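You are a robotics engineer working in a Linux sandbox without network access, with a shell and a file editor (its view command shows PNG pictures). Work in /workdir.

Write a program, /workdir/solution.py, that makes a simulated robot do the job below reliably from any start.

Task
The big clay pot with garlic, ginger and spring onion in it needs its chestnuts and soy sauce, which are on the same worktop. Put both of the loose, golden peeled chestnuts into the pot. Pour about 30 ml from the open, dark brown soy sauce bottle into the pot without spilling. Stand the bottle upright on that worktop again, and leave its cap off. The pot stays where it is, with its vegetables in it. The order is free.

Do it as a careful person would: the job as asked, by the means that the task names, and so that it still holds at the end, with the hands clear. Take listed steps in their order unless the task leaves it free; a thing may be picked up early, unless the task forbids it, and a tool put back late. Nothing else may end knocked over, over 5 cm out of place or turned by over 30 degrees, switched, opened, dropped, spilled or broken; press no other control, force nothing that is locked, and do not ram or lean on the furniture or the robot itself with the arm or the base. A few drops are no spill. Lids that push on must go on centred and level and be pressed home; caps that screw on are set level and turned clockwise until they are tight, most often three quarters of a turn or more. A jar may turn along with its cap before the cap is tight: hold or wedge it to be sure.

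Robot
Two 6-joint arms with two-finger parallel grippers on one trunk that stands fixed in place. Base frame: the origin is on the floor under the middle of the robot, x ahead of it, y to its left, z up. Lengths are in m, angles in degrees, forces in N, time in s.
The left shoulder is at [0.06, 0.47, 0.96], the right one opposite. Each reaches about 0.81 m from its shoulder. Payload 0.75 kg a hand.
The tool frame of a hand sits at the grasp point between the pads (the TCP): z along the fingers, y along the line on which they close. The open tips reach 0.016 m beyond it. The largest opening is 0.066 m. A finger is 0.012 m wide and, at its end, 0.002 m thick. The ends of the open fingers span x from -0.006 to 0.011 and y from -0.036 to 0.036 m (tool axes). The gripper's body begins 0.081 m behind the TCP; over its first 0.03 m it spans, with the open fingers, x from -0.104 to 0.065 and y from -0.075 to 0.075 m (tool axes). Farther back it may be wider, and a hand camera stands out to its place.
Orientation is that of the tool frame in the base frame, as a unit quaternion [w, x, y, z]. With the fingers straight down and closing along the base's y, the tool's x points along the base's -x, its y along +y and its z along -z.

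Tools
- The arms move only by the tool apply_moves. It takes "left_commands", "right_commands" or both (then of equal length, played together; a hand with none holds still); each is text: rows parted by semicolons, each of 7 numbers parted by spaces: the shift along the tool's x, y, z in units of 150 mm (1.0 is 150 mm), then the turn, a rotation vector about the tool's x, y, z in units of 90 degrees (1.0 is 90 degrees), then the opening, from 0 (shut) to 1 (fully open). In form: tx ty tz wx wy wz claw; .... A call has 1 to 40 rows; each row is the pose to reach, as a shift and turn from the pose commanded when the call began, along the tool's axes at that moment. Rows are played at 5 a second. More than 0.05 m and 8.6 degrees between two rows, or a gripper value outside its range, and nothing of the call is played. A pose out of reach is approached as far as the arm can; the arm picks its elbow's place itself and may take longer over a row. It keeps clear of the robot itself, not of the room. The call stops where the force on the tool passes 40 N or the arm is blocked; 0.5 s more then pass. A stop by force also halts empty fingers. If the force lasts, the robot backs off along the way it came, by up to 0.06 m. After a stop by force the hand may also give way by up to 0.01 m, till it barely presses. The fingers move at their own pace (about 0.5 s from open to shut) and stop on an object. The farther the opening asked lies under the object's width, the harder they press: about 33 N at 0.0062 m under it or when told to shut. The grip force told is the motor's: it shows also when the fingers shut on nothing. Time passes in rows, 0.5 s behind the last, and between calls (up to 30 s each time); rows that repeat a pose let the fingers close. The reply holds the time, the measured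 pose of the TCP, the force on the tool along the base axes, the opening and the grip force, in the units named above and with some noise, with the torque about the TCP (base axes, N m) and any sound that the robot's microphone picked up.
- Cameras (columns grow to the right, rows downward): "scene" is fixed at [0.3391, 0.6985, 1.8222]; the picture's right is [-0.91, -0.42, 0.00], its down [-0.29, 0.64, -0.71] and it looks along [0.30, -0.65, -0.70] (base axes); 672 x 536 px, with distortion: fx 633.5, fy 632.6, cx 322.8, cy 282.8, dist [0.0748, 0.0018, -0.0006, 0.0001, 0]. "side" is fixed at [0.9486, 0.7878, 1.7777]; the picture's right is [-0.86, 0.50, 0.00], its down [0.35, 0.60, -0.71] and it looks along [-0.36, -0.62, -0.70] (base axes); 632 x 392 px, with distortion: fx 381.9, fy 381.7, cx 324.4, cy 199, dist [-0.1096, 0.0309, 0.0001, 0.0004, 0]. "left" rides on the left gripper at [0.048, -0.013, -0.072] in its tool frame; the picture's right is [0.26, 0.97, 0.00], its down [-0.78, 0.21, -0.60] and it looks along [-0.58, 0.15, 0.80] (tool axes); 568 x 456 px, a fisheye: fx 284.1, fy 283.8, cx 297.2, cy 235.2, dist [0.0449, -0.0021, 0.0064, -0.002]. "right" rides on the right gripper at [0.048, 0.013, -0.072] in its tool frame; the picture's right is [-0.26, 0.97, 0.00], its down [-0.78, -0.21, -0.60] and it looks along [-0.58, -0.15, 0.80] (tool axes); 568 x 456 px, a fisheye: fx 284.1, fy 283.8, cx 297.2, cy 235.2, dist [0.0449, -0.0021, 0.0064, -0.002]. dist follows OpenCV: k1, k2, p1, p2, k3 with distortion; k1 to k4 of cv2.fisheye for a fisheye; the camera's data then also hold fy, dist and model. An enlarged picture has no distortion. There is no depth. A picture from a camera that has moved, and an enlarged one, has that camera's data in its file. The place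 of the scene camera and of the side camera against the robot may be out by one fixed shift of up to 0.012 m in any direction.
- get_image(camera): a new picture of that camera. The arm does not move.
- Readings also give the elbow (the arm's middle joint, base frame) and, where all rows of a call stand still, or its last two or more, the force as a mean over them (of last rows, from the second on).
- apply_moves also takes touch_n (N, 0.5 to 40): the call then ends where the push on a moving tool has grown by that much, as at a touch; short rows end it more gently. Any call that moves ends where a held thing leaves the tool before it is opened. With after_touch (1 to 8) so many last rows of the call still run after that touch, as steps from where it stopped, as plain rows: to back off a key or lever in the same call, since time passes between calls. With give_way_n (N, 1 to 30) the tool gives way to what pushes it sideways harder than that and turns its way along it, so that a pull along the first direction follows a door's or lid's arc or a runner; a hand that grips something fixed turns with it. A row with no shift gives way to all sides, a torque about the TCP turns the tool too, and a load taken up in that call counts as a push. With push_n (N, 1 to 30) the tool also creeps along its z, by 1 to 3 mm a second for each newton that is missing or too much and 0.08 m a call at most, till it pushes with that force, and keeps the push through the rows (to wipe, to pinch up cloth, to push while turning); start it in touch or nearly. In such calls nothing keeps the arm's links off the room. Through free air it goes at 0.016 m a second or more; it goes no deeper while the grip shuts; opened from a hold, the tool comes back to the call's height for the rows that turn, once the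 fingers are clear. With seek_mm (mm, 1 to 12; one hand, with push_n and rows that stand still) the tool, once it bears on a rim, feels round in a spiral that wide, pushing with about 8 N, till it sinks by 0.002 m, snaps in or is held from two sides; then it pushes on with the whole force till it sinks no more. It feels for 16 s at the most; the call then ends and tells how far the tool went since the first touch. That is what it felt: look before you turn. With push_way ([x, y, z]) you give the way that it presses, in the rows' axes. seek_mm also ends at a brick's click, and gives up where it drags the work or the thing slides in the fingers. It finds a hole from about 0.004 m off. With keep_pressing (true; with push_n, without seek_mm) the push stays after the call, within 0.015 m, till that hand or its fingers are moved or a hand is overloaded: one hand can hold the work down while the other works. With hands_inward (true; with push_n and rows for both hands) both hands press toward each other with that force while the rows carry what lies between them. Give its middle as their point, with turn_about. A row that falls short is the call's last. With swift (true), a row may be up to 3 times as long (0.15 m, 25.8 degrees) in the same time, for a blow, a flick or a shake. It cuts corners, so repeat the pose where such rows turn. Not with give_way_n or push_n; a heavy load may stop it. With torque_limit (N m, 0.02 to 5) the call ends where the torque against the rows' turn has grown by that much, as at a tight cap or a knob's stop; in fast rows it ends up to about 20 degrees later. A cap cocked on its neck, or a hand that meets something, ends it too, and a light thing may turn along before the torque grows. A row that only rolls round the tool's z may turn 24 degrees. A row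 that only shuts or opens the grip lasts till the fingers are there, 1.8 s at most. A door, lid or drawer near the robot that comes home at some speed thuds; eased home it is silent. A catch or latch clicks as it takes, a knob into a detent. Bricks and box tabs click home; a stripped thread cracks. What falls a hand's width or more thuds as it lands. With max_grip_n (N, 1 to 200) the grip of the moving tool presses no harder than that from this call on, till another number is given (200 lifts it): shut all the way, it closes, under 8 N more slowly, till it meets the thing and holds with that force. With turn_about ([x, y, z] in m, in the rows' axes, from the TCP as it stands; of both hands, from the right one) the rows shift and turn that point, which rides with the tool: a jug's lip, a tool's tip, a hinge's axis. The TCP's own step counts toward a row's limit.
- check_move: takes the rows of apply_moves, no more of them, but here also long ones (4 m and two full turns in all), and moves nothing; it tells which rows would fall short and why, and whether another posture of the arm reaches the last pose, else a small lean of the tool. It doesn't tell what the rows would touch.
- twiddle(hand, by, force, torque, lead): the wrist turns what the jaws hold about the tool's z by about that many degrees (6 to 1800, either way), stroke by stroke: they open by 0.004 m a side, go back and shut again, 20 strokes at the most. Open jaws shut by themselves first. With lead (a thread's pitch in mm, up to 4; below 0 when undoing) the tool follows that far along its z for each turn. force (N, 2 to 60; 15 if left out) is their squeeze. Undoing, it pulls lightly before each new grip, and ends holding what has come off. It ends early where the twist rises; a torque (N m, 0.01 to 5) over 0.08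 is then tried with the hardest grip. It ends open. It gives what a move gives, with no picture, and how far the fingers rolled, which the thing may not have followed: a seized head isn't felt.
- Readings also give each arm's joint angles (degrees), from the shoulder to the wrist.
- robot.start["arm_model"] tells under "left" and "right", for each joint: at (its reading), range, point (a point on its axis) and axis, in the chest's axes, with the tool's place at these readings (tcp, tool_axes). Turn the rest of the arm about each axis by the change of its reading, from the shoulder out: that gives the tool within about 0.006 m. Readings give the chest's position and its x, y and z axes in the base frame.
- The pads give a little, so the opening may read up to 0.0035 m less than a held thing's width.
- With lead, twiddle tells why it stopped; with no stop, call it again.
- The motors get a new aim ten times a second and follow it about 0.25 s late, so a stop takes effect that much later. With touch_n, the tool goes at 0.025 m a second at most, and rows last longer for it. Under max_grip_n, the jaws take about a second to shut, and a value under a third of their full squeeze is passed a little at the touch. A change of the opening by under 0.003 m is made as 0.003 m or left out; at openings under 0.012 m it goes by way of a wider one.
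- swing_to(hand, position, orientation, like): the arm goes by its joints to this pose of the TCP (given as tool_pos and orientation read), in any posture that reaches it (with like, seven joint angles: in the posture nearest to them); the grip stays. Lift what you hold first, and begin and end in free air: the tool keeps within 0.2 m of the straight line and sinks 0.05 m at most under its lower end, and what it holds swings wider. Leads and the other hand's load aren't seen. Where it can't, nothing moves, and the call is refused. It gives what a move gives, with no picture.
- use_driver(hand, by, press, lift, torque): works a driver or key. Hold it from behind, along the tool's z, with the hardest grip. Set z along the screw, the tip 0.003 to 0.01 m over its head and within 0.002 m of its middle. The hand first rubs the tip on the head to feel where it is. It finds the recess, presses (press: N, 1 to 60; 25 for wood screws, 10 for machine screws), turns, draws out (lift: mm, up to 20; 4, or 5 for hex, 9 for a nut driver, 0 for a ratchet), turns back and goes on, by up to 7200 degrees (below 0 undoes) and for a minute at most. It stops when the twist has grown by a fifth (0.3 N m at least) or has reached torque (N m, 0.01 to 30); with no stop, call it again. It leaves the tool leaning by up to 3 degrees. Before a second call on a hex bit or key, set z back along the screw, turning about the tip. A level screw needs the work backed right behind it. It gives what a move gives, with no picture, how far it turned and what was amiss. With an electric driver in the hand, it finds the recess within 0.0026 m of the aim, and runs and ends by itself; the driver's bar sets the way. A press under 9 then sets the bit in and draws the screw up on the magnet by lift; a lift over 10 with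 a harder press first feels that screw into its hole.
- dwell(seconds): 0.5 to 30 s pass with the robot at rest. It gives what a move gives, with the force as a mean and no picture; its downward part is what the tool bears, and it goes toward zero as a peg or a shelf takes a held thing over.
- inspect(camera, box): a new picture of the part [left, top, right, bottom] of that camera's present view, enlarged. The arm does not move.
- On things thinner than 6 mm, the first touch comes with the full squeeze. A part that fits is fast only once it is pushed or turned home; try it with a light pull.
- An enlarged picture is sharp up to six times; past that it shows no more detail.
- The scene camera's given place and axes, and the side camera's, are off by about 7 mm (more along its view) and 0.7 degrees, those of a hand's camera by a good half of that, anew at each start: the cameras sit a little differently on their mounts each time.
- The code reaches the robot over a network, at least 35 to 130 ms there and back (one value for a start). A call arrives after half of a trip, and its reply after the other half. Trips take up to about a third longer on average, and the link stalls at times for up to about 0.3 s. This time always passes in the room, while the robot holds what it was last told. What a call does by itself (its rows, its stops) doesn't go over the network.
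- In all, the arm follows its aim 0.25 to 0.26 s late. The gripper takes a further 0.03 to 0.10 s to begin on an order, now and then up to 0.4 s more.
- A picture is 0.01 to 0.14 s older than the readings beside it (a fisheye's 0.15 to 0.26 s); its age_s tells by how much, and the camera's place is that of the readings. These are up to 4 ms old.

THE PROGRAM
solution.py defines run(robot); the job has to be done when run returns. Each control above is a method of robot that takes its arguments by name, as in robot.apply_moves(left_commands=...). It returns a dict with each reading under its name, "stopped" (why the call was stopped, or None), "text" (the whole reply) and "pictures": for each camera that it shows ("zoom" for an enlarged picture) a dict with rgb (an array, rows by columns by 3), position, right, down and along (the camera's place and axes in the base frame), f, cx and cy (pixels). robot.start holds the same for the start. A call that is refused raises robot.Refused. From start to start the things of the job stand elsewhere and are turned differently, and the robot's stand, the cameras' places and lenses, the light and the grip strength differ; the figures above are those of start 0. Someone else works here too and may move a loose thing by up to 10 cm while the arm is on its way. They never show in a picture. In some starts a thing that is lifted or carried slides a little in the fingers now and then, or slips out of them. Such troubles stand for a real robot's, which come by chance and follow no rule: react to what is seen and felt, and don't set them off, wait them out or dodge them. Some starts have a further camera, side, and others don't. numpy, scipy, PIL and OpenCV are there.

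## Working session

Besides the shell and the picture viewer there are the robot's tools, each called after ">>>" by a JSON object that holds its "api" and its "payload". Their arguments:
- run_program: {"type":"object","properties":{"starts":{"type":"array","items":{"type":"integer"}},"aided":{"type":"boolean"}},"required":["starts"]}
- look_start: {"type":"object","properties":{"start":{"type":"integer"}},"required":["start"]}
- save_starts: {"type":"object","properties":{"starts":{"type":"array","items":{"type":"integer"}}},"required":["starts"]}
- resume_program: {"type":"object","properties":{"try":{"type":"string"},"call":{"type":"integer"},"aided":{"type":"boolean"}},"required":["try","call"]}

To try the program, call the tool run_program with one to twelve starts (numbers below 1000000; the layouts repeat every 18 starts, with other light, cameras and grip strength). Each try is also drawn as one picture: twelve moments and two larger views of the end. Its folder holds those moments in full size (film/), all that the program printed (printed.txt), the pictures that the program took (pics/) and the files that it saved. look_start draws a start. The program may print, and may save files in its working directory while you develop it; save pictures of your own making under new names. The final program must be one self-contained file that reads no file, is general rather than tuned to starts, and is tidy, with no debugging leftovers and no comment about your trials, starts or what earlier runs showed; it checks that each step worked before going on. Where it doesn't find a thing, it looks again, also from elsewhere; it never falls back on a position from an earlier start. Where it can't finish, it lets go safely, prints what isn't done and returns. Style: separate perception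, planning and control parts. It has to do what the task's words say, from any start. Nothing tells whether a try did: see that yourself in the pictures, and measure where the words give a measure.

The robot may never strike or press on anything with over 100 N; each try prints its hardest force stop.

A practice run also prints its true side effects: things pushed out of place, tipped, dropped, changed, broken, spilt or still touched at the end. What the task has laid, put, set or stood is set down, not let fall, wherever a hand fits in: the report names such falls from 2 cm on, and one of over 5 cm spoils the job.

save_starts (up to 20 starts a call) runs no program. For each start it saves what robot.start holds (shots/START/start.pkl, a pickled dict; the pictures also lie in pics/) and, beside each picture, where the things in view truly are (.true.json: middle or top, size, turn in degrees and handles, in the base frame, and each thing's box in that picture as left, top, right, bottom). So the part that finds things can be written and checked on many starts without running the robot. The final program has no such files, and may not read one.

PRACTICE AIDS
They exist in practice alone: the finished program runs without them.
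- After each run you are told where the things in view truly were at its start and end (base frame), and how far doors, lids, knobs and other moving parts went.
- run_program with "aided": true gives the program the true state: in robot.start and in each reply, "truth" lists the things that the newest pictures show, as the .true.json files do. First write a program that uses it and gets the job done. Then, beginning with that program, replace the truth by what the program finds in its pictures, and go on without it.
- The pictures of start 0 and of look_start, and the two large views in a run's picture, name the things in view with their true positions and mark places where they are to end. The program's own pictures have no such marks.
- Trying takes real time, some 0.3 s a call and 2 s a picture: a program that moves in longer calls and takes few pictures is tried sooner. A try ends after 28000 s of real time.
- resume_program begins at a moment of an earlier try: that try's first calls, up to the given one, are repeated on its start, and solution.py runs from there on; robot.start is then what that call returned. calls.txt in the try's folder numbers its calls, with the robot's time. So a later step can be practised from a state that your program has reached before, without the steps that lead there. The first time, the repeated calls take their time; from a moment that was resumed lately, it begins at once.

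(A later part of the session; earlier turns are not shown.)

```bash
cd /workdir && cat dev/solution_030.py | sed -n 520,1110p
```

```text
            errors.append([(blob.radii[1] * np.linalg.norm(sight) / x[3] - 1) / 0.025])
        return np.concatenate(errors)

    best = least_squares(misfit, np.r_[guess, radius], x_scale=0.01)
    return best.x[:3], best.x[3]


class StreamWatch:
    """Sees sauce fall, as small colourless patches before the pot's orange far wall."""

    LINEAR = np.linspace(0, 1, 256, dtype=np.float32) ** 2.2
    FAINT, DARK = 1.46, 4.6                # ml a second for each mm of mean width that drops cover

    def __init__(self, camera, pot, mouth):
        rows, columns = np.indices(camera.rgb.shape[:2])
        rays = camera.rays(np.c_[columns.ravel(), rows.ravel()]).reshape(*rows.shape, 3)
        toward = at_height(mouth - camera.position, 0)
        passing = camera.position + rays * (toward @ toward / (rays @ toward))[..., None]
        wall = np.zeros(rows.shape, np.uint8)
        band = [ring(pot, radius, height, angles, camera.position)[0] for radius, height, angles
                in ((RIM_RADIUS, RIM_HEIGHT, np.arange(100, 261, 5)),
                    (0.116, 0.045, np.arange(260, 99, -5)))]
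        cv2.fillPoly(wall, [camera.project(np.vstack(band)).astype(np.int32)], 1)
        self.pixel = 1000 * np.linalg.norm(toward) / camera.focal[0]     # mm, at the stream
        wall &= np.linalg.norm((passing - mouth)[..., :2], axis=-1) < 0.04
        wall &= orange(camera) > 0.5
        wall = cv2.erode(wall, self.patch(2.5, 2.5))
        self.height = wall.sum() * self.pixel ** 2 / 80                  # mm of the stream in view
        require(self.height > 20, "the way of the stream is not clear to see")
        left, top, width, height = cv2.boundingRect(cv2.dilate(wall, self.patch(20, 20)))
        self.part = np.s_[top:top + height, left:left + width]
        self.window = wall[self.part] > 0
        self.past = [self.dullness(camera)]

    def patch(self, height, width):
        return np.ones([2 * round(mm / self.pixel / 2) + 1 for mm in (height, width)], np.uint8)

    def dullness(self, camera):
        red, _, blue = cv2.split(cv2.LUT(camera.rgb[self.part], self.LINEAR))
        colour = cv2.GaussianBlur(red - blue, (0, 0), 0.5 / self.pixel, sigmaY=0.9 / self.pixel)
        return -np.log(np.maximum(colour, 0) + 0.02 * abs(np.median(colour)) + 1e-6)

    def flow(self, camera):
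        """The ml a second that fall in this picture."""
        dullness = self.dullness(camera)
        loss = dullness - np.median(self.past, 0)
        self.past = self.past[-6:] + [dullness]
        broad = cv2.morphologyEx(loss, cv2.MORPH_OPEN, self.patch(0, 14))     # steam and shadows
        loss -= cv2.blur(broad, self.patch(1, 5).T.shape)
        cover = 1 - np.exp(np.median(loss[self.window]) - loss)
        peak = cv2.dilate(cover, self.patch(3, 3))
        drops = peak[self.window & (peak > 0.17) & (cover > 0.55 * peak)]
        return np.where(drops > 0.65, self.DARK, self.FAINT).sum() * self.pixel ** 2 / self.height


# ======================================================================================
# Planning
# ======================================================================================

class Kinematics:
    """An arm as base turn, shoulder, elbow and a three-axis wrist (radians)."""

    UPPER, OFFSET, FORE, HAND = 0.3, 0.06, 0.3, 0.2
    STRETCH = 0.604                        # farthest that the wrist is sent from the shoulder
    FAR, EASY = 0.597, 0.58                # the same, with a little and with ample room for sag

    def __init__(self, start, side):
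        self.side = side
        self.inward = 1 if side == "right" else -1     # the way to turn toward the other arm
        self.shoulder = (np.array(start["chest position"])
                         + np.array(start["arm_model"][side]["point"][1]) @ start["chest axes"])

    def azimuth(self, p):
        return bearing(p - self.shoulder)

    def extension(self, pose):
        return np.linalg.norm(pose.backed(self.HAND).p - self.shoulder)

    def about_wrist(self, pose, rotation):
        axes = rotation @ pose.R
        return Pose(pose.p + self.HAND * (axes[:, 2] - pose.R[:, 2]), axes)

    def swivel(self, pose):
        """By how much a tool points aside from straight away from the shoulder."""
        return bearing(pose.R[:, 2]) - self.azimuth(pose.p)

    def in_plane(self, p, pitch, roll=0.0):
        """A pose whose tool points straight away from the shoulder."""
        return Pose(np.asarray(p, float), tool_axes(self.azimuth(p), pitch, roll))

    def steepest(self, p, most=70, limit=EASY):
        """The in-plane pose at p with the greatest pitch that the arm reaches."""
        for pitch in range(most, 0, -1):
            if self.extension(self.in_plane(p, pitch)) < limit:
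                break
        return self.in_plane(p, pitch)

    def joints(self, pose, near):
        """Joints for a pose (drawn in if it is out of reach), in the posture nearest `near`."""
        wrist = pose.backed(self.HAND).p - self.shoulder
        upper, fore = np.hypot(self.OFFSET, self.UPPER), self.FORE
        span = min(np.linalg.norm(wrist), self.STRETCH)
        bend = np.arccos((span ** 2 - upper ** 2 - fore ** 2) / (2 * upper * fore))
        lean = (np.arctan2(np.hypot(*wrist[:2]), wrist[2])
                - np.arctan2(fore * np.sin(bend), upper + fore * np.cos(bend)))
        base, crook = np.arctan2(wrist[1], wrist[0]), np.arctan2(self.OFFSET, self.UPPER)
        forearm = Rotation.from_euler("ZY", [base, lean + bend])
        with warnings.catch_warnings():
            warnings.simplefilter("ignore")
            a, b, c = (forearm.inv() * Rotation.from_matrix(pose.R)).as_euler("ZYZ")
        wrists = [np.array([a, b, c]),
                  np.array([a - np.copysign(np.pi, a), -b, c - np.copysign(np.pi, c)])]
        nearest = min(wrists, key=lambda w: np.abs(w - near[3:]).sum())
        return np.r_[base, lean - crook, bend + crook, nearest]

    def pose(self, q):
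        upper = Rotation.from_euler("ZY", q[:2])
        fore = Rotation.from_euler("ZY", [q[0], q[1] + q[2]])
        axes = (fore * Rotation.from_euler("ZYZ", q[3:])).as_matrix()
        return Pose(self.shoulder + upper.apply([self.OFFSET, 0, self.UPPER])
                    + fore.apply([0, 0, self.FORE]) + axes[:, 2] * self.HAND, axes)

    def path(self, q, goals, step, swing):
        """Joint rows through the goals: at most `step` and `swing` a row, eased at both ends."""
        knots, rows = [q], [0.0]
        for goal in goals:
            knots.append(self.joints(goal, knots[-1]))
            fine = [self.pose(k) for k in np.linspace(knots[-2], knots[-1], 7)]
            need = max(max(np.linalg.norm(b.p - a.p) / step,
                           Rotation.from_matrix(a.R.T @ b.R).magnitude() / np.radians(swing))
                       for a, b in zip(fine, fine[1:])) * 6
            joint_need = np.abs(knots[-1] - knots[-2]).max() / np.radians(10)
            rows.append(rows[-1] + max(need, joint_need, 1e-6))
        speeds = np.ones(int(np.ceil(rows[-1])) + (2 if rows[-1] > 1 else 0))
        if len(speeds) > 2:
            speeds[[0, -1]] = 0.4
        marks = np.cumsum(speeds) / speeds.sum() * rows[-1]
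        return np.array([np.interp(marks, rows, column) for column in np.array(knots).T]).T


PAD = 0.0025                               # tool x of the pads' middle
NUT_IN_HAND = np.array([PAD, 0.0, 0.011])
NUT_HANDED = np.array([PAD, 0.0, 0.006])   # from another hand it is taken a little deeper
LENS = np.array([0.048, 0.0, -0.072])
GRIP_HEIGHT = 0.078                        # where the bottle is held, over its foot
POT_SECTION = [(0, 9), (75, 9), (87, 15), (110, 35), (125, 60), (135, 85), (145, 98), (156, 98),
               (155, 85), (142, 45), (115, 10), (95, 0), (0, 0)]     # radius, height in mm
HANDLE_SECTION = [(150, 80), (178, 84), (178, 110), (150, 105)]


def distance_map(*sections):
    """Signed distance from a round thing, by height (rows) and radius (columns) in mm."""
    solid = np.zeros((500, 800), np.uint8)
    for section in sections:
        cv2.fillPoly(solid, [np.array(section, np.int32)], 1)
    return (cv2.distanceTransform(1 - solid, cv2.DIST_L2, 5)
            - cv2.distanceTransform(solid, cv2.DIST_L2, 5)) / 1000


BOWL, BOWL_WITH_HANDLES = distance_map(POT_SECTION), distance_map(POT_SECTION, HANDLE_SECTION)


def gap_to_pot(points, pot, shape=BOWL_WITH_HANDLES):
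    offset = (points - pot.foot) * 1000
    return shape[np.clip(offset[:, 2], 0, 499).astype(int),
                 np.clip(np.hypot(offset[:, 0], offset[:, 1]), 0, 799).astype(int)].min()


def finger_points(opening):
    """Points on the outside of the fingers (tool frame)."""
    sections = ((0.016, -0.003, 0.008, 0.002), (0.0, -0.006, 0.012, 0.007),
                (-0.024, -0.01, 0.018, 0.015), (-0.055, -0.02, 0.03, 0.024))
    return np.array([[x, sign * (opening / 2 + thick), z] for z, low, high, thick in sections
                     for x in (low, high) for sign in (-1, 1)])


def palm_points(side):
    """Points on the outside of a gripper's rail, camera, bracket and wrist (tool frame)."""
    lens = 0.013 if side == "right" else -0.013
    boxes = (((-0.02, 0.025), (-0.075, -0.04, 0, 0.04, 0.075), (-0.078, -0.1)),
             ((0.045, 0.066), (lens - 0.016, lens + 0.016), (-0.07, -0.097)),
             ((-0.06, -0.11), (-0.03, 0.03), (-0.085, -0.13)),
             ((-0.033, 0, 0.033), (-0.033, 0, 0.033), (-0.12, -0.14, -0.16, -0.18, -0.2)))
    return np.array([[x, y, z] for xs, ys, zs in boxes for x in xs for y in ys for z in zs])


def hand_points(side, opening):
    return np.vstack([finger_points(opening), palm_points(side)])


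def survey_pose(kin, inward):
    """High over an arm's own side of the worktop, `inward` degrees toward the other arm."""
    return kin.in_plane(kin.shoulder + heading(kin.inward * inward) * 0.4 + UP * 0.31, 60)


def raised(kin, p, z):
    """A pose at height z over p, or nearer the shoulder where p is too far out for that."""
    reach = min(np.linalg.norm((p - kin.shoulder)[:2]), 0.66)
    return kin.steepest(at_height(kin.shoulder + heading(kin.azimuth(p)) * reach, z), 65)


def plan_nut_grasp(kin, nut, opening, others, pot):
    """Tool axes that take a chestnut from above, clear of the pot and the other one."""
    best, best_merit = None, -np.inf
    for swivel in range(-75, 76, 15):
        for pitch in range(70, 34, -5):
            axes = tool_axes(kin.azimuth(nut) + swivel, pitch)
            way = [pose_with(NUT_IN_HAND, nut, axes).backed(d) for d in (0, 0.03, 0.06, 0.1)]
            stretch = max(kin.extension(pose) for pose in way)
            if stretch > kin.STRETCH:
                continue
            points = np.vstack([pose.to_base(hand_points(kin.side, opening)) for pose in way])
            gap = min([gap_to_pot(points, pot) - 0.008]
                      + [np.linalg.norm(points - other, axis=1).min() - 0.019 for other in others])
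            merit = (min(gap, 0.014) + 2 * min(gap, 0) - 2 * max(stretch - kin.EASY - 0.005, 0)
                     + 0.0002 * pitch - 0.00004 * abs(swivel))
            if gap > -0.006 and merit > best_merit:
                best, best_merit = axes, merit
    return best


def plan_pot_view(kin, pot, back):
    return kin.steepest(pot.foot - heading(kin.azimuth(pot.foot)) * back + UP * 0.28, 47)


def plan_nut_release(kin, pot, taken):
    """The pose that sets a chestnut on the pot's floor, away from `taken`, and its clearance."""
    ahead = heading(kin.azimuth(pot.foot))
    best, best_merit = None, -np.inf
    for along in np.arange(-0.04, 0.021, 0.01):
        for aside in (-0.026, 0.026):
            spot = ahead * along + np.cross(UP, ahead) * aside
            if any(np.linalg.norm(spot - other) < 0.044 for other in taken):
                continue
            for height in np.arange(0.033, 0.06, 0.004):
                place = pot.foot + spot + UP * height
                axes = kin.steepest(place - ahead * 0.007 + UP * 0.007, 65, kin.FAR).R
                pose = pose_with(NUT_IN_HAND, place, axes)
                gap = gap_to_pot(pose.to_base(palm_points(kin.side)), pot, BOWL)
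                merit = 2 * min(gap, 0.009) + 0.2 * gap - height
                if merit > best_merit:
                    best, best_merit = (pose, spot, gap), merit
    return best


def plan_way_in(kin, pot, goal):
    """Two poses on the way to a goal in the pot: over the rim, and just short of the goal."""
    back = -heading(kin.azimuth(goal.p))
    return (kin.steepest(at_height(goal.p + back * 0.04, pot.foot[2] + 0.15), 60, kin.FAR),
            kin.steepest(goal.p + UP * 0.04 + back * 0.01, 65, kin.FAR))


def plan_hand_over(giver, taker, pot):
    """Poses in which two hands meet crosswise over the pot, tips toward each other."""
    place = np.array([pot.foot[0] - 0.085, pot.foot[1] / 2, pot.foot[2] + 0.3])
    pairs = [(pose_with(NUT_IN_HAND, place, tool_axes(giver.inward * yaw, 5, giver.inward * 90)),
              pose_with(NUT_HANDED, place, tool_axes(taker.inward * (144 - yaw), 5)))
             for yaw in range(64, 81, 2)]
    return min(pairs, key=lambda pair: max(giver.extension(pair[0]), taker.extension(pair[1])))


def plan_bottle_search(kin, pot, tile):
    """Middles of the tiles of worktop on an arm's side of the pot that the arm can reach."""
    feet = [pot.foot + [x, -kin.inward * y, 0] for x in np.arange(-0.14, 0.3, tile)
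            for y in np.arange(0, 0.6, tile)]
    return [foot for foot in feet if np.linalg.norm(foot - pot.foot) > RIM_RADIUS
            and np.linalg.norm(foot - kin.shoulder) < 0.8]


def bottle_pose(kin, bottle, swivel, pitch, back=-0.005, height=GRIP_HEIGHT):
    """A pose that faces a standing bottle, `back` before its axis and `height` over its foot."""
    yaw = kin.azimuth(bottle.foot) + swivel
    return pose_with([PAD, 0, 0], bottle.foot + UP * height - heading(yaw) * back,
                     tool_axes(yaw, pitch))


def plan_bottle_grasp(kin, bottle, pot):
    """Swivel and pitch of a grasp from the side that keeps the hand clear of the pot."""
    best, best_merit = None, -np.inf
    for swivel in (0, 15, 25, 35, 45):
        for pitch in (15, 22, 30):
            way = [bottle_pose(kin, bottle, kin.inward * swivel, pitch, back)
                   for back in np.arange(-0.005, 0.09, 0.015)]
            gap = gap_to_pot(np.vstack([pose.to_base(hand_points(kin.side, FULL_OPENING))
                                        for pose in way]), pot)
            merit = min(gap, 0.008) - 0.00015 * (swivel + 2 * pitch) - 0.003 * bool(swivel)
            if kin.extension(way[0]) < kin.FAR and gap > -0.002 and merit > best_merit:
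                best, best_merit = (kin.inward * swivel, pitch), merit
    return best


def plan_level_view(kin, bottle, height):
    """As steeply over the bottle as may be, with its foot still in the hand camera's view."""
    ahead = heading(kin.azimuth(bottle.foot))
    for back in np.arange(0.065, 0.2, 0.005):
        pose = kin.steepest(bottle.foot - ahead * back + UP * height, 68)
        x, _, z = pose.to_tool(bottle.foot - ahead * 0.027) - LENS
        if np.degrees(np.arctan2(x, z)) < 9:
            break
    return pose


def plan_carry(kin, grip):
    """High enough over the pose of the grip for the bottle's foot to clear the pot."""
    yaw = bearing(grip.R[:, 2])
    for back in np.arange(0, 0.1, 0.01):
        pose = Pose(grip.p + UP * 0.16 - heading(yaw) * back, tool_axes(yaw, 30))
        if kin.extension(pose) < 0.56:
            break
    return pose


def plan_stand(kin, held, grip):
    """The pose that stands the bottle upright where it was, however it now sits in the hand."""
    axes = turn_between(grip.pose.R @ held.axis, UP) @ grip.pose.R
    return pose_with(held.foot, grip.bottle.foot, axes)


def tilt_of(pose, held):
    return angle_between(pose.R @ held.axis, UP)


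def plan_pour(kin, held, pot, tilt, height, leeway=0.065):
    """The pose that tilts the held bottle over the pot by a roll, with the hand at `height`.

    To keep the elbow bent, the mouth may stay short of the pot's middle by `leeway`, and
    the hand may lie flatter, which takes a little more height.
    """
    ahead = heading(kin.azimuth(pot.foot))
    yaw = bearing(ahead) - kin.inward * 30
    for pitch, extra in ((18, 0), (14, 0.003), (10, 0.007), (6, 0.012)):
        rolled = [Pose(None, tool_axes(yaw, pitch, -kin.inward * roll))
                  for roll in np.arange(0, 125, 0.5)]
        level, wanted = (min(rolled, key=lambda pose: abs(tilt_of(pose, held) - angle))
                         for angle in (85, tilt))
        mouth = level.R @ (held.foot + held.axis * BOTTLE_HEIGHT)
        for short in np.arange(0.035, leeway + 0.001, 0.005):
            spot = pot.foot - ahead * short - at_height(level.R @ held.axis, 0) * 0.02
            pose = Pose(at_height(spot - mouth, pot.foot[2] + height + extra), wanted.R)
            if kin.extension(pose) < 0.555:
                return pose
    return pose


def plan_stream_view(kin, pot):
    return kin.in_plane(pot.foot - heading(kin.azimuth(pot.foot)) * 0.27 + UP * 0.215, 31)


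def volume_kept(tilt):
    """How much sauce a bottle keeps when it stays at this tilt."""
    step, lean = 0.001, np.radians(min(tilt, 89.9))
    heights = np.arange(0.0015, BOTTLE_HEIGHT, step)
    radii = np.interp(heights, BOTTLE_WALL[:, 1], BOTTLE_WALL[:, 0]) - 0.0011
    depth = (BOTTLE_HEIGHT - heights) / np.tan(lean) - radii[-1]
    wet = np.arccos(np.clip(-depth / radii, -1, 1))
    return 1e6 * step * (radii ** 2 * (wet - np.sin(wet) * np.cos(wet))).sum()


def tilt_keeping(volume):
    tilts = np.arange(89.9, 55, -0.5)
    return np.interp(volume, [volume_kept(tilt) for tilt in tilts], tilts)


def volume_at(level):
    return 1e6 * np.pi * SAUCE_RADIUS ** 2 * (level - 0.001)


# ======================================================================================
# Control
# ======================================================================================

class Arm:
    """One arm: `aim` is the pose it was told, `pose` its reading put right by what it has seen."""

    def __init__(self, robot, side):
        self.robot, self.side = robot, side
        self.kin = Kinematics(robot.start, side)
        self.tilt = np.eye(3)              # how the hand lies against its reading, about the wrist
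        self.mount_error, self.mount_score = np.zeros(3), 0.0
        self.pot = None                    # the pot as this arm last saw it
        self.read(robot.start)
        self.home = self.pose
        self.adopt_reading()
        self.opening = min(self.width, FULL_OPENING)

    def read(self, reply):
        self.reply = reply
        w, x, y, z = reply[self.side + "_orientation"]
        self.reading = Pose(np.array(reply[self.side + "_tool_pos"]),
                            Rotation.from_quat([x, y, z, w]).as_matrix())
        self.width = reply[self.side + "_grip_width"]
        self.squeeze = reply[self.side + "_gripper_force"]
        mirror = 1 if self.side == "right" else -1
        angles = np.radians(reply[self.side + "_joint angles"])
        self.q_read = angles[[0, 1, 3, 4, 5, 6]] * [mirror, 1, 1, mirror, 1, mirror]
        return reply

    @property
    def pose(self):
        return self.kin.about_wrist(self.reading, self.tilt)

    def grips(self, least, most=FULL_OPENING):
        """Whether the fingers press on something of such a width."""
        return self.opening == 0 and self.squeeze > 4 and least < self.width < most

    def adopt_reading(self):
        self.aim, self.q = self.reading, self.kin.joints(self.reading, self.q_read)

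    def send(self, joint_rows, **options):
        """Sends joint rows as tool rows; returns why they were stopped, if they were."""
        for first in range(0, len(joint_rows), 40):
            batch = joint_rows[first:first + 40]
            poses = [self.kin.pose(q) for q in batch]
            rows = [np.r_[self.aim.to_tool(pose.p) / 0.15,
                          Rotation.from_matrix(self.aim.R.T @ pose.R).as_rotvec() / (np.pi / 2),
                          self.opening / FULL_OPENING] for pose in poses]
            text = ";".join(" ".join("%.5f" % v for v in row) for row in rows)
            reply = self.read(self.robot.apply_moves(**{self.side + "_commands": text}, **options))
            if reply["stopped"]:
                self.adopt_reading()
                return reply["stopped"]
            self.aim, self.q = poses[-1], batch[-1]
        return None

    def play(self, joint_rows, **options):
        """Plays joint rows to their end, or raises Trouble."""
        for _ in range(12):
            stopped = self.send(joint_rows, **options)
            if not stopped:
                return
            # With the elbow nearly straight, the joints' friction alone reads as a great force.
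            if "force" not in stopped or self.q_read[2] > np.radians(55):
                break
            nearest = np.abs(np.array(joint_rows) - self.q).sum(1).argmin()
            rejoin = self.kin.path(self.q, [self.kin.pose(joint_rows[nearest])], 0.008, 3.0)
            joint_rows = [*rejoin, *joint_rows[nearest + 1:]]
        raise Trouble("the %s arm %s" % (self.side, stopped))

    def follow(self, *aims, step=0.035, swing=7.0):
        self.play(self.kin.path(self.q, aims, step, swing))

    def calmed(self, aim, goal):
        """A straight wrist would whirl round to follow a small turn out of the arm's plane."""
        if abs(self.kin.swivel(goal)) < 0.5 and abs(self.kin.joints(aim, self.q)[4]) < 0.45:
            return Pose(aim.p, turn(-UP * np.radians(self.kin.swivel(aim))) @ aim.R)
        return aim

    def move(self, *goals, **pace):
        self.follow(*(self.calmed(self.kin.about_wrist(goal, self.tilt.T), goal)
                      for goal in goals), **pace)

    def correction(self, goal, gain=1.0):
        """The aim that makes up for the difference between the hand's pose and a goal."""
        pose = self.pose
        p = self.aim.p + gain * (goal.p - pose.p)
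        p[2] = max(p[2], self.reading.p[2] + goal.p[2] - pose.p[2] - 0.009)    # never lean down
        return self.calmed(Pose(p, self.aim.R @ pose.R.T @ goal.R), goal)

    def settle(self, goal, within=0.002, tries=4, step=0.015):
        """Steps toward a goal till the soft joints have really got there; returns the miss."""
        gain, miss = 1.0, np.linalg.norm(goal.p - self.pose.p)
        for _ in range(tries):
            self.follow(self.correction(goal, gain), step=step, swing=4.0)
            before, miss = miss, np.linalg.norm(goal.p - self.pose.p)
            if miss < within:
                break
            gain = 1.8 if 0.6 * before < miss < 0.008 else 1.0
        return miss

    def set_down(self, goal):
        """Sinks toward a goal, and a little past it, till what is held bears on something."""
        for _ in range(24):
            above = self.pose.p[2] - goal.p[2]
            if self.reading.p[2] - self.aim.p[2] > 0.009 or above < -0.012:
                return
            aim = self.correction(goal, 0.5) if above > 0.008 else self.aim
            self.follow(Pose(at_height(aim.p, self.aim.p[2] - 0.007), aim.R), step=0.008)
        raise Trouble("the %s hand does not get down" % self.side)

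    def nudge(self, shift, step=0.015):
        self.follow(self.calmed(self.aim.shifted(shift), self.aim), step=step)

    def set_jaws(self, opening, force=None):
        self.opening = float(np.clip(opening, 0, FULL_OPENING))
        self.play([self.q], **({"max_grip_n": force} if force else {}))

    def roll(self, angle, rows=1):
        """Turns the last joint alone."""
        self.play([self.q + np.r_[np.zeros(5), np.radians(angle) * row / rows]
                   for row in range(1, rows + 1)])

    def view(self, picture):
        camera = Camera(picture)
        camera.position = camera.position + self.reading.R @ self.mount_error
        camera.swing(self.reading.backed(self.kin.HAND).p, self.tilt)
        return camera

    def look(self):
        return self.view(self.robot.get_image(camera=self.side)["pictures"][self.side])

    def enlarge(self, camera, points):
        """An enlarged picture of the part of this hand's view that holds the points."""
        reply = self.robot.inspect(camera=self.side, box=camera.box(points))
        return self.view(reply["pictures"]["zoom"])

    def look_and_calibrate(self):
        """A picture; till that is sure, it also finds the camera's place by the open fingers."""
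        camera = self.look()
        if self.mount_score < 0.75 and self.width > FULL_OPENING - 0.001:
            camera.position = camera.position - self.pose.R @ self.mount_error
            error, score = mount_error(camera, self.pose, self.width)
            if score > max(self.mount_score, 0.5):
                self.mount_error, self.mount_score = error, score
            camera.position = camera.position + self.pose.R @ self.mount_error
        return camera

    def level(self, body, camera):
        """Takes a standing thing's axis for the vertical; returns the thing as it then lies."""
        extra, wrist = turn_between(body.axis, UP), self.reading.backed(self.kin.HAND).p
        self.tilt = extra @ self.tilt
        camera.swing(wrist, extra)
        return Body(wrist + extra @ (body.foot - wrist), UP)


class FlowMeter:
    """Keeps count of the sauce poured, in two ways that have different errors.

    One adds up the drops that a hand at rest sees fall.  The other takes from the first of
    them the tilt at which the sauce runs over, and works out what more tilt has freed since.
    """

    MOVE_TIME, STOP_TIME = 0.72, 0.3       # s: of a move of one row, and till a stream is stopped
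    ML_PER_DEGREE, DRAIN_TIME = 14.5, 3.0
    FIRST_ML, STEADY_FLOW = 6.0, 1.9

    def __init__(self, watcher, mouth):
        self.watcher, self.wide = watcher, watcher.look()
        self.box = [at_height(mouth, watcher.pot.foot[2]) + [x, y, z]
                    for x in (-0.05, 0.05) for y in (-0.05, 0.05) for z in (0.02, 0.15)]
        self.stream = StreamWatch(self.glance(), watcher.pot, mouth)
        self.times, self.flows, self.moves = [], [], 0
        self.brims = np.arange(50, 100, 0.02)      # tilts at which the sauce may run over,
        self.drained = np.zeros_like(self.brims)   # what has run out for each of them,
        self.brim = -1                             # and the index of the one that fits
        self.seen = 0.0
        self.amount = 0.0                  # with what will still fall if the pour is stopped now

    @property
    def running(self):
        return self.seen > self.FIRST_ML

    def glance(self):
        return self.watcher.enlarge(self.wide, self.box)

    def period(self, now):
        """The time from picture to picture; only the replies to moves tell the robot's time."""
        if not self.times:
            return 0.12
        watching = now - self.times[0] - self.moves * self.MOVE_TIME
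        return max(watching / (len(self.times) + self.moves - 1), 0.03)

    def count(self, time, flow, tilt):
        if self.times:
            span = max(time - self.times[-1], 0)
            freed = np.maximum(self.ML_PER_DEGREE * (tilt - self.brims) - self.drained, 0)
            self.drained += freed * (1 - np.exp(-span / self.DRAIN_TIME))
            was_running = self.running
            self.seen += span * (flow + self.flows[-1]) / 2
            if not was_running:
                self.brim = np.abs(self.drained - self.seen).argmin()
        self.times.append(time)
        self.flows.append(flow)

    def watch(self, now, tilt, enough):
        """Watches after a move till there is `enough`, or the stream thins out."""
        period = self.period(now)
        second = int(np.clip(round(1 / period), 4, 16))
        self.moves += 1
        for count in range(1, 8 * second):
            self.count(now + count * period, self.stream.flow(self.glance()), tilt)
            flow = np.mean(self.flows[-second:])
            self.amount = 0.4 * self.seen + 0.6 * self.drained[self.brim] + flow * self.STOP_TIME
            if self.amount > enough or count >= second and flow < self.STEADY_FLOW:
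                break


# ======================================================================================
# The job
# ======================================================================================

NUTS, NUT_OPENING, NUT_FORCE = 2, 0.056, 14
```

```bash
cd /workdir && cat src/5_job.py; cat dev/t58.py; cat dev/t40.py; cat dev/lib.py
```

```text
# ======================================================================================
# The job
# ======================================================================================

NUTS, NUT_OPENING, NUT_FORCE = 2, 0.056, 14
DOSE, DOSE_SLACK, FULLEST = 30.0, 5.5, 220.0
SURVEYS = (22, 8, 34)
LEANS = (-6, -3, 0, 3, 6)

Grip = namedtuple("Grip", "bottle pose aim swivel pitch")     # how the standing bottle was taken


class Worktop:
    """What both parts of the job share: the arms, the pot and the ways to look and to withdraw."""

    def __init__(self, robot):
        self.troubles = (Trouble, robot.Refused)
        self.arms = [Arm(robot, "left"), Arm(robot, "right")]
        fixed = [find_pot(Camera(picture)) for name, picture in robot.start["pictures"].items()
                 if name in ("scene", "side")]
        pot, score = max(fixed, key=lambda item: item[1])
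        for arm in self.arms:
            arm.pot = Body(pot.foot, UP) if score > 0.6 else None

    def other(self, arm):
        return self.arms[arm is self.arms[0]]

    def attempt(self, step, *arguments, times=3):
        """Runs a step till it goes through; False if it never does."""
        for _ in range(times):
            try:
                step(*arguments)
                return True
            except self.troubles as trouble:
                print(trouble)
        return False

    @staticmethod
    def see_pot(arm, camera):
        """Levels an arm and its picture by the pot's rim; False where the rim isn't clear."""
        pot, score = find_pot(camera, LEANS)
        expected = arm.pot and np.linalg.norm(pot.foot - arm.pot.foot) < 0.04
        if score < (0.4 if expected else 0.5) or angle_between(pot.axis, UP) > 11:
            return False
        arm.pot = arm.level(pot, camera)
        return True

    @staticmethod
    def see_pot_again(arm):
        """The same from close by; False unless the rim is about where it was seen before."""
        camera = arm.look()
        pot, score = refind_pot(camera, arm.pot)
        if score < 0.33 or np.linalg.norm(pot.foot - arm.pot.foot) > 0.03:
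            return False
        arm.pot = arm.level(pot, camera)
        return True

    def survey(self, arm, inward):
        """A picture of an arm's side of the worktop, or None where the pot is still unknown."""
        arm.opening = FULL_OPENING if arm.mount_score == 0 else 0
        arm.move(survey_pose(arm.kin, inward))
        if arm.opening:
            arm.look_and_calibrate()
        arm.set_jaws(0)
        camera = arm.look()
        return camera if self.see_pot(arm, camera) or arm.pot else None

    def face_pot(self, arm):
        """Looks at the pot from straight before it, for its place as this hand will meet it."""
        for back in (0.2, 0.25, 0.16):
            arm.move(plan_pot_view(arm.kin, arm.pot, back))
            if self.see_pot(arm, arm.look()):
                return
        raise Trouble("the pot's rim is not clear to see")

    def withdraw(self, arm):
        """Takes a hand up, out of the way of everything on the worktop."""
        if arm.pose.p[2] < WORKTOP + 0.17:
            self.attempt(lambda: arm.move(raised(arm.kin, arm.pose.p, WORKTOP + 0.23), step=0.02))

    def park(self):
        for arm in self.arms:
            if not arm.grips(0.015):
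                self.withdraw(arm)
                self.attempt(arm.move, arm.home)


class Chestnuts:
    """Takes the loose chestnuts one by one and lays them on the floor of the pot."""

    def __init__(self, worktop):
        self.worktop = worktop
        self.spots = []                    # where those in the pot lie, from its middle
        self.radius = None                 # of the one in hand
        self.refuge = {}                   # for each arm, a pose in which it could let go of that

    def do(self):
        """Returns what is left undone."""
        arms = self.worktop.arms
        for _ in range(5 * NUTS):
            try:
                holder = next((arm for arm in arms if self.holds(arm)), None)
                if holder is None:
                    found = self.search(SURVEYS if len(self.spots) < NUTS else SURVEYS[:1])
                    if found is None:
                        break
                    self.worktop.face_pot(self.layer(found[0]))
                    holder = self.pick(*found)
                self.deliver(holder)
            except self.worktop.troubles as trouble:
                print("chestnut:", trouble)
                for arm in arms:
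                    self.worktop.withdraw(arm)
        for arm in filter(self.holds, arms):
            self.worktop.attempt(self.let_go, arm)
            self.worktop.withdraw(arm)
        missing = NUTS - len(self.spots)
        return ["%d chestnut(s) still to be laid in the pot" % missing] if missing > 0 else []

    def layer(self, arm):
        """The arm to lay a chestnut in: the one that has it, unless the other reaches in better."""
        other = self.worktop.other(arm)
        if other.pot is None or other.mount_score == 0:
            self.worktop.survey(other, SURVEYS[0])
        own, theirs = (plan_nut_release(a.kin, a.pot or arm.pot, self.spots)[2]
                       for a in (arm, other))
        return other if other.pot and own < 0.003 and theirs > own + 0.004 else arm

    @staticmethod
    def holds(arm):
        return arm.grips(0.016, 0.044)

    def let_go(self, arm):
        """The last resort: takes a chestnut down to where it can rest, and opens the hand."""
        goal = self.refuge[arm]
        arm.move(raised(arm.kin, goal.p, WORKTOP + 0.23))
        arm.settle(goal.shifted(UP * 0.04), 0.006, 2)
        arm.settle(goal, 0.004, 3, step=0.008)
        arm.set_jaws(arm.width + 0.016)
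        arm.move(goal.backed(0.06), step=0.015)

    def search(self, surveys):
        for inward in surveys:
            for arm in self.worktop.arms:
                camera = self.worktop.survey(arm, inward)
                nuts = find_nuts(camera, arm.pot) if camera else []
                for nut in sorted(nuts, key=lambda p: np.linalg.norm(p - arm.kin.shoulder)):
                    if self.grasp_axes(arm, nut, nuts) is not None:
                        return arm, nut, nuts
        return None

    @staticmethod
    def grasp_axes(arm, nut, nuts):
        others = [other for other in nuts if other is not nut]
        return plan_nut_grasp(arm.kin, nut, NUT_OPENING, others, arm.pot)

    def pick(self, arm, nut, nuts):
        arm.opening = FULL_OPENING
        for _ in range(3):
            axes = self.grasp_axes(arm, nut, nuts)
            require(axes is not None, "no free way to it")
            arm.move(pose_with(NUT_IN_HAND, nut, axes).backed(0.12))
            nuts, expected = find_nuts(arm.look_and_calibrate(), arm.pot), nut
            require(nuts, "it is gone from its place")
            nut = min(nuts, key=lambda p: np.linalg.norm(p - expected))
            if np.linalg.norm(nut - expected) < 0.025:
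                break
        arm.opening = NUT_OPENING
        self.refuge[arm] = pose_with(NUT_IN_HAND, nut, axes)
        self.radius = self.take(arm, nut, axes, NUT_IN_HAND, (0.11, 0.06, 0.03), 0.015,
                                (0.017, 0.003))
        arm.move(arm.pose.backed(0.04), raised(arm.kin, nut, nut[2] + 0.2), step=0.025)
        require(self.holds(arm), "it slipped in the lift")
        return arm

    def take(self, arm, nut, axes, seat, stages, doubt, size, giver=None):
        """Closes in on a chestnut along the tool, aiming anew at each stage, and grips it.

        `seat` is its place in the hand and `size` its radius with the doubt about that.  In
        a giver's hand it creeps along with that hand.  Returns its radius as it was seen.
        """
        guess, sightings, gate = nut, [], 2 * doubt
        anchor = giver.pose.p if giver else None
        creep = np.zeros(3)
        for back in (*stages, 0, 0, 0):
            goal = pose_with(seat, nut + creep, axes).backed(back)
            arm.settle(goal, *((0.004, 2) if back > 0.04 else (0.0025, 3)))
            if giver:
                giver.read(arm.reply)
                require(self.holds(giver), "it slipped from the giving hand")
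                creep = giver.pose.p - anchor
            camera = arm.look()
            blob = nut_blob(camera, nut + creep, gate)
            require(blob, "it is not where the hand is going")
            sightings.append((camera.position - creep, blob))
            nut, radius = locate_nut(sightings, guess, doubt, *size)
            gate = 0.02
            miss = abs(arm.pose.to_tool(nut + creep) - seat)
            if back == 0 and (miss < [0.0035, 0.004, 0.005]).all():
                break
        arm.set_jaws(0, NUT_FORCE)
        require(self.holds(arm), "the fingers missed it")
        return radius

    def deliver(self, arm):
        other = self.worktop.other(arm)
        if self.holds(other) or self.layer(arm) is other:
            self.hand_over(arm, other)
            arm = other
        self.lay_down(arm)

    def hand_over(self, giver, taker):
        giving, taking = plan_hand_over(giver.kin, taker.kin, giver.pot)
        between = taker.pot.foot - giver.pot.foot
        self.refuge[taker] = plan_nut_release(taker.kin, taker.pot, self.spots)[0]
        if not self.holds(taker):
            taker.opening = NUT_OPENING
            taker.move(taking.shifted(between).backed(0.14))
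            giver.move(giving)
            giver.settle(giving, 0.008, 2)
            require(self.holds(giver), "it slipped on the way to the other hand")
            self.take(taker, giver.pose.to_base(NUT_IN_HAND) + between, taking.R, NUT_HANDED,
                      (0.13, 0.07, 0.035), 0.03, (self.radius, 0.0015), giver)
        giver.set_jaws(giver.width + 0.018)
        giver.nudge(-0.07 * giver.aim.R[:, 2])
        giver.move(survey_pose(giver.kin, SURVEYS[0]))
        taker.read(giver.reply)
        require(self.holds(taker), "it slipped from the other hand")

    def hover(self, arm):
        goal = plan_nut_release(arm.kin, arm.pot, self.spots)[0]
        over = plan_way_in(arm.kin, arm.pot, goal)[0]
        arm.move(raised(arm.kin, over.p, over.p[2] + 0.05), over)
        arm.settle(over, 0.008, 1)

    def lay_down(self, arm):
        self.hover(arm)
        if not self.worktop.see_pot_again(arm):
            self.worktop.face_pot(arm)
            self.hover(arm)
        goal, spot, _ = plan_nut_release(arm.kin, arm.pot, self.spots)
        over, near = plan_way_in(arm.kin, arm.pot, goal)
        arm.settle(near, 0.004, 3)
        arm.settle(goal, 0.004, 2, step=0.008)
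        require(self.holds(arm), "it slipped over the pot")
        require(arm.pose.p[2] < goal.p[2] + 0.02, "the hand does not get down to the pot's floor")
        arm.set_jaws(arm.width + 0.016)
        self.spots.append(spot)
        arm.move(near, over, plan_pot_view(arm.kin, arm.pot, 0.2), step=0.02)


class Sauce:
    """Pours under the other hand's eye, and measures the result on the standing bottle."""

    def __init__(self, worktop):
        self.worktop = worktop
        self.filled, self.poured = None, 0.0
        self.held = None                   # the bottle in the tool frame
        self.dry_tilt = 4.5                # how far past the brim it may be tilted with no stream

    def do(self):
        """Returns what is left undone."""
        arm = bottle = None
        for _ in range(10):
            try:
                if bottle is None:
                    arm, bottle = self.search()
                bottle, volume = self.gauge(arm, bottle)
                if volume:
                    self.filled = self.filled or volume + self.poured
                    self.poured = self.filled - volume
                if self.poured > DOSE - DOSE_SLACK:
                    print("about %.0f ml of sauce poured" % self.poured)
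                    return []
                bottle = self.serve(arm, bottle)
            except self.worktop.troubles as trouble:
                print("sauce:", trouble)
                bottle = None
                if arm and self.holds(arm):
                    return ["the bottle is not stood back in its place"]
                for hand in self.worktop.arms:
                    self.worktop.withdraw(hand)
        return ["the sauce, of which about %.0f ml is poured" % self.poured]

    def search(self):
        for inward in SURVEYS:
            for arm in reversed(self.worktop.arms):
                camera = self.worktop.survey(arm, inward)
                if camera:
                    tiles = plan_bottle_search(arm.kin, arm.pot, 0.06)
                    bottle, score = find_bottle(camera, tiles, 0.06)
                    if score > 0.55:
                        self.worktop.face_pot(arm)
                        return arm, Body(bottle.foot, UP)
        raise Trouble("the bottle is not to be seen")

    @staticmethod
    def see(arm, bottle, span):
        camera = arm.look_and_calibrate()
        found, score = refind_bottle(camera, bottle, span)
        require(score > 0.48 and angle_between(found.axis, UP) < 8,
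                "the bottle is not where the hand is going")
        return arm.level(found, camera), camera

    def gauge(self, arm, bottle):
        """The standing bottle and the volume in it; None for that unless two views agree on it."""
        arm.opening, levels = FULL_OPENING, []
        for height in (0.27, 0.245, 0.295, 0.225):
            arm.move(plan_level_view(arm.kin, bottle, height))
            bottle, camera = self.see(arm, bottle, 0.03)
            close = arm.enlarge(camera, bottle_corners(bottle, camera.position))
            fitted = Edges(close).fit_body(bottle_outline, bottle, 0.03, REACHES[2:])[0]
            level = sauce_level(close, fitted)
            if level:
                agreeing = [other for other in levels if abs(other - level) < 0.0013]
                if agreeing:
                    return bottle, volume_at(np.mean(agreeing + [level]))
                levels.append(level)
        return bottle, None

    def serve(self, arm, bottle):
        """Takes the bottle, pours what is missing and stands it back."""
        watcher = self.worktop.other(arm)
        watcher.opening = FULL_OPENING
        self.worktop.face_pot(watcher)
        watcher.move(plan_stream_view(watcher.kin, watcher.pot))
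        self.worktop.see_pot_again(watcher)
        grip = self.grasp(arm, bottle)
        try:
            self.lift(arm, grip)
            self.pour(arm, watcher)
        finally:
            self.worktop.attempt(self.stand, arm, grip)
        require(not self.holds(arm), "the bottle is still in the hand")
        return grip.bottle

    def grasp(self, arm, bottle):
        arm.opening = FULL_OPENING
        bottle = self.see(arm, bottle, 0.03)[0]
        plan = plan_bottle_grasp(arm.kin, bottle, arm.pot)
        require(plan, "no free way to the bottle")
        swivel, pitch = plan
        arm.move(bottle_pose(arm.kin, bottle, swivel, 45, 0.1, 0.14))
        bottle = self.see(arm, bottle, 0.03)[0]
        try:
            for back, span, within in ((0.085, 0.03, 0.004), (0.045, 0.012, 0.002),
                                       (-0.005, 0.006, 0.003)):
                arm.settle(bottle_pose(arm.kin, bottle, swivel, pitch, back), within, 3)
                bottle = self.see(arm, bottle, span)[0]
        except Trouble:
            self.draw_off(arm, bottle, swivel, pitch)
            raise
        arm.set_jaws(0, 200)
        self.held = Body(arm.pose.to_tool(bottle.foot) * [1, 0, 1], arm.pose.R.T @ UP)
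        return Grip(bottle, arm.pose, arm.aim, swivel, pitch)

    @staticmethod
    def draw_off(arm, bottle, swivel, pitch):
        height = max(arm.pose.p[2] - bottle.foot[2], GRIP_HEIGHT)
        arm.move(bottle_pose(arm.kin, bottle, swivel, pitch, 0.085, height), step=0.015)
        arm.move(bottle_pose(arm.kin, bottle, swivel, 45, 0.1, max(height, 0.14)))

    @staticmethod
    def holds(arm):
        """Whether the fingers are on the bottle at all, be it by the neck."""
        return arm.grips(0.015)

    def see_held(self, arm):
        self.held = held_by_width(self.held, arm.width)
        held, score = refind_held(arm.look(), arm.pose, self.held)
        if score > 0.45:
            self.held = held
        return score > 0.45

    def check_held(self, arm):
        """Raises Trouble unless the bottle is seen to sit well in the hand."""
        require(self.holds(arm), "the bottle slipped from the fingers")
        require(self.see_held(arm) or self.see_held(arm), "the held bottle is not clear to see")
        require(grip_height(self.held) < GRIP_HEIGHT + 0.02, "the bottle slid down in the fingers")

    def lift(self, arm, grip):
        require(arm.width > 0.044, "the fingers missed the bottle")
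        arm.follow(grip.aim.shifted(UP * 0.06), step=0.012)
        self.check_held(arm)
        arm.settle(plan_carry(arm.kin, grip.pose), 0.012, 3)
        self.check_held(arm)

    def pour(self, arm, watcher):
        """Brings the bottle over the pot, tilted to just short of running, and doses from there."""
        brim = tilt_keeping((self.filled or FULLEST) - self.poured)
        arm.settle(plan_pour(arm.kin, self.held, arm.pot, 55, 0.22, 0.09), 0.02, 1)
        self.check_held(arm)
        goal = plan_pour(arm.kin, self.held, arm.pot, brim - 10, 0.18)
        arm.settle(goal, 0.006, 3, step=0.01)
        self.check_held(arm)
        require(self.worktop.see_pot_again(watcher), "the pot is not where it was")
        mouth = goal.to_base(self.held.foot + self.held.axis * BOTTLE_HEIGHT)
        meter = FlowMeter(watcher, mouth + watcher.pot.foot - arm.pot.foot)
        try:
            self.tip(arm, brim - 1.5 - tilt_of(arm.pose, self.held), rows=8)
            self.dose(arm, meter, brim + self.dry_tilt + (0 if self.filled else 5))
        finally:
            self.poured += meter.amount
            self.tip(arm, -8)

    @staticmethod
    def tip(arm, angle, rows=1):
        arm.roll(-arm.kin.inward * angle, rows)

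    def dose(self, arm, meter, steepest):
        """Tilts on in small steps, to keep a thin stream running till there is enough."""
        missing = DOSE - self.poured
        for _ in range(40):
            tilt = tilt_of(arm.pose, self.held)
            meter.watch(arm.reply["t"], tilt, missing)
            if meter.amount > missing:
                return
            if tilt > steepest and not meter.running:
                break
            self.tip(arm, 0.5)
        self.dry_tilt += 1.5
        raise Trouble("it is not seen to run")

    def stand(self, arm, grip):
        """Brings the bottle back upright to where it stood, lets go and draws the hand off."""
        if self.holds(arm) and tilt_of(arm.pose, self.held) > 55:
            arm.settle(plan_pour(arm.kin, self.held, arm.pot, 50, 0.23, 0.09), 0.02, 1)
        away = arm.pose.p - grip.pose.p
        if self.holds(arm) and (away[2] > 0.11 or np.linalg.norm(away[:2]) > 0.05):
            arm.settle(plan_carry(arm.kin, grip.pose), 0.02, 2)
            self.see_held(arm)
            arm.settle(plan_stand(arm.kin, self.held, grip).shifted(UP * 0.055), 0.01, 1)
        if self.holds(arm):
            self.see_held(arm)
            down = plan_stand(arm.kin, self.held, grip)
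            if arm.pose.p[2] > down.p[2] + 0.03:
                arm.settle(down.shifted(UP * 0.022), 0.005, 2, step=0.008)
            arm.set_down(down)
        if arm.opening == 0:
            arm.set_jaws(FULL_OPENING)
        if arm.pose.p[2] < grip.pose.p[2] + 0.12:
            self.draw_off(arm, grip.bottle, grip.swivel, grip.pitch)


def run(robot):
    worktop = Worktop(robot)
    undone = Chestnuts(worktop).do() + Sauce(worktop).do()
    worktop.park()
    print("Not done: " + "; ".join(undone) if undone else "Done.")
exec(open('/workdir/dev/flowlib.py').read())
d='runs/031_start4021'; txt=open(d+'/log.txt').read()
ns=[int(n) for n in re.findall(r' #(\d+) get_image left.*\n(?:    mount_error.*\n)?    (?:find_nuts \(\)|nut_blob None)',txt)]; print(ns)
ims=[]
for n in ns[:4]:
    f=picfile(d,n); cam=loadpic(f); print(f)
    colour = log_colour(cam, 0.8)
    warmth, redness = colour[..., 0] - colour[..., 2], colour[..., 0] - colour[..., 1]
    bright = colour[..., 0] - np.percentile(colour[..., 0], 97)
    pale = (bright > -0.7) & (colour[..., 0] < 5.5)
    pale &= warmth <= np.percentile(warmth[pale], 50)
    print(np.median(warmth[pale]),np.median(redness[pale]))
    warmth, redness = warmth - np.median(warmth[pale]), redness - np.median(redness[pale])
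    glare = colour[..., 0] > np.log(253)
    mask = np.where(glare, warmth > 0.17, (warmth > 0.31) & (redness > 0.04) & (bright > -1.5))
    ims.append(np.vstack([cam.rgb[::-1,::-1,::-1],np.dstack([pale*120,mask*255,glare*255]).astype(np.uint8)[::-1,::-1]]))
cv2.imwrite('dev/v.png',np.hstack(ims[:3]))
# chestnut picks and held-bottle poses per try
exec(open('/workdir/dev/flowlib.py').read())
for d in sorted(sum([glob.glob('runs/'+a+'*') for a in sys.argv[1:]],[])):
    txt=open(d+'/log.txt').read()
    first=re.search(r'find_nuts (\(.*\))',txt).group(1)
    picks=[re.findall(r'locate_nut \((\[.*?\])',p.split('== hand_over')[0].split('== lay_down')[0])[-1:] for p in txt.split('== pick')[1:]]
    held=re.findall(r'refind_held \(Body\(\[(.*?)\] (?:ax )?\[(.*?)\]\), ([\d.]+)',txt)
    H=np.array([[float(x) for x in (a+' '+b+' '+c).split()] for a,b,c in held])
    gh=-(H[:,:3]*H[:,3:6]).sum(1)*1000; an=np.degrees(np.arctan2(H[:,5],H[:,3]))
    print(d[5:],re.sub(r'(\.\d\d)\d+',r'\1',first+' picks '+str(picks)).replace("'",""),'h',gh.round(0),'a',an.round(0),'s',H[:,6].min().round(2))
import sys,glob,pickle,time,json,re
exec(''.join(open(f).read() for f in sorted(glob.glob('/workdir/src/[0-3]*.py'))))
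np.set_printoptions(suppress=True,linewidth=200,precision=4)
def loadpic(f):
    p=json.load(open(f[:-4]+'.json')); p['rgb']=cv2.imread(f)[...,::-1].copy(); return Camera(p)
def draw(cam,pts,scale=1):
    im=cam.rgb.copy()
    for u in cam.project(pts): cv2.circle(im,(int(round(u[0])),int(round(u[1]))),1,(0,255,0),-1)
    return im[::-1,::-1]
```

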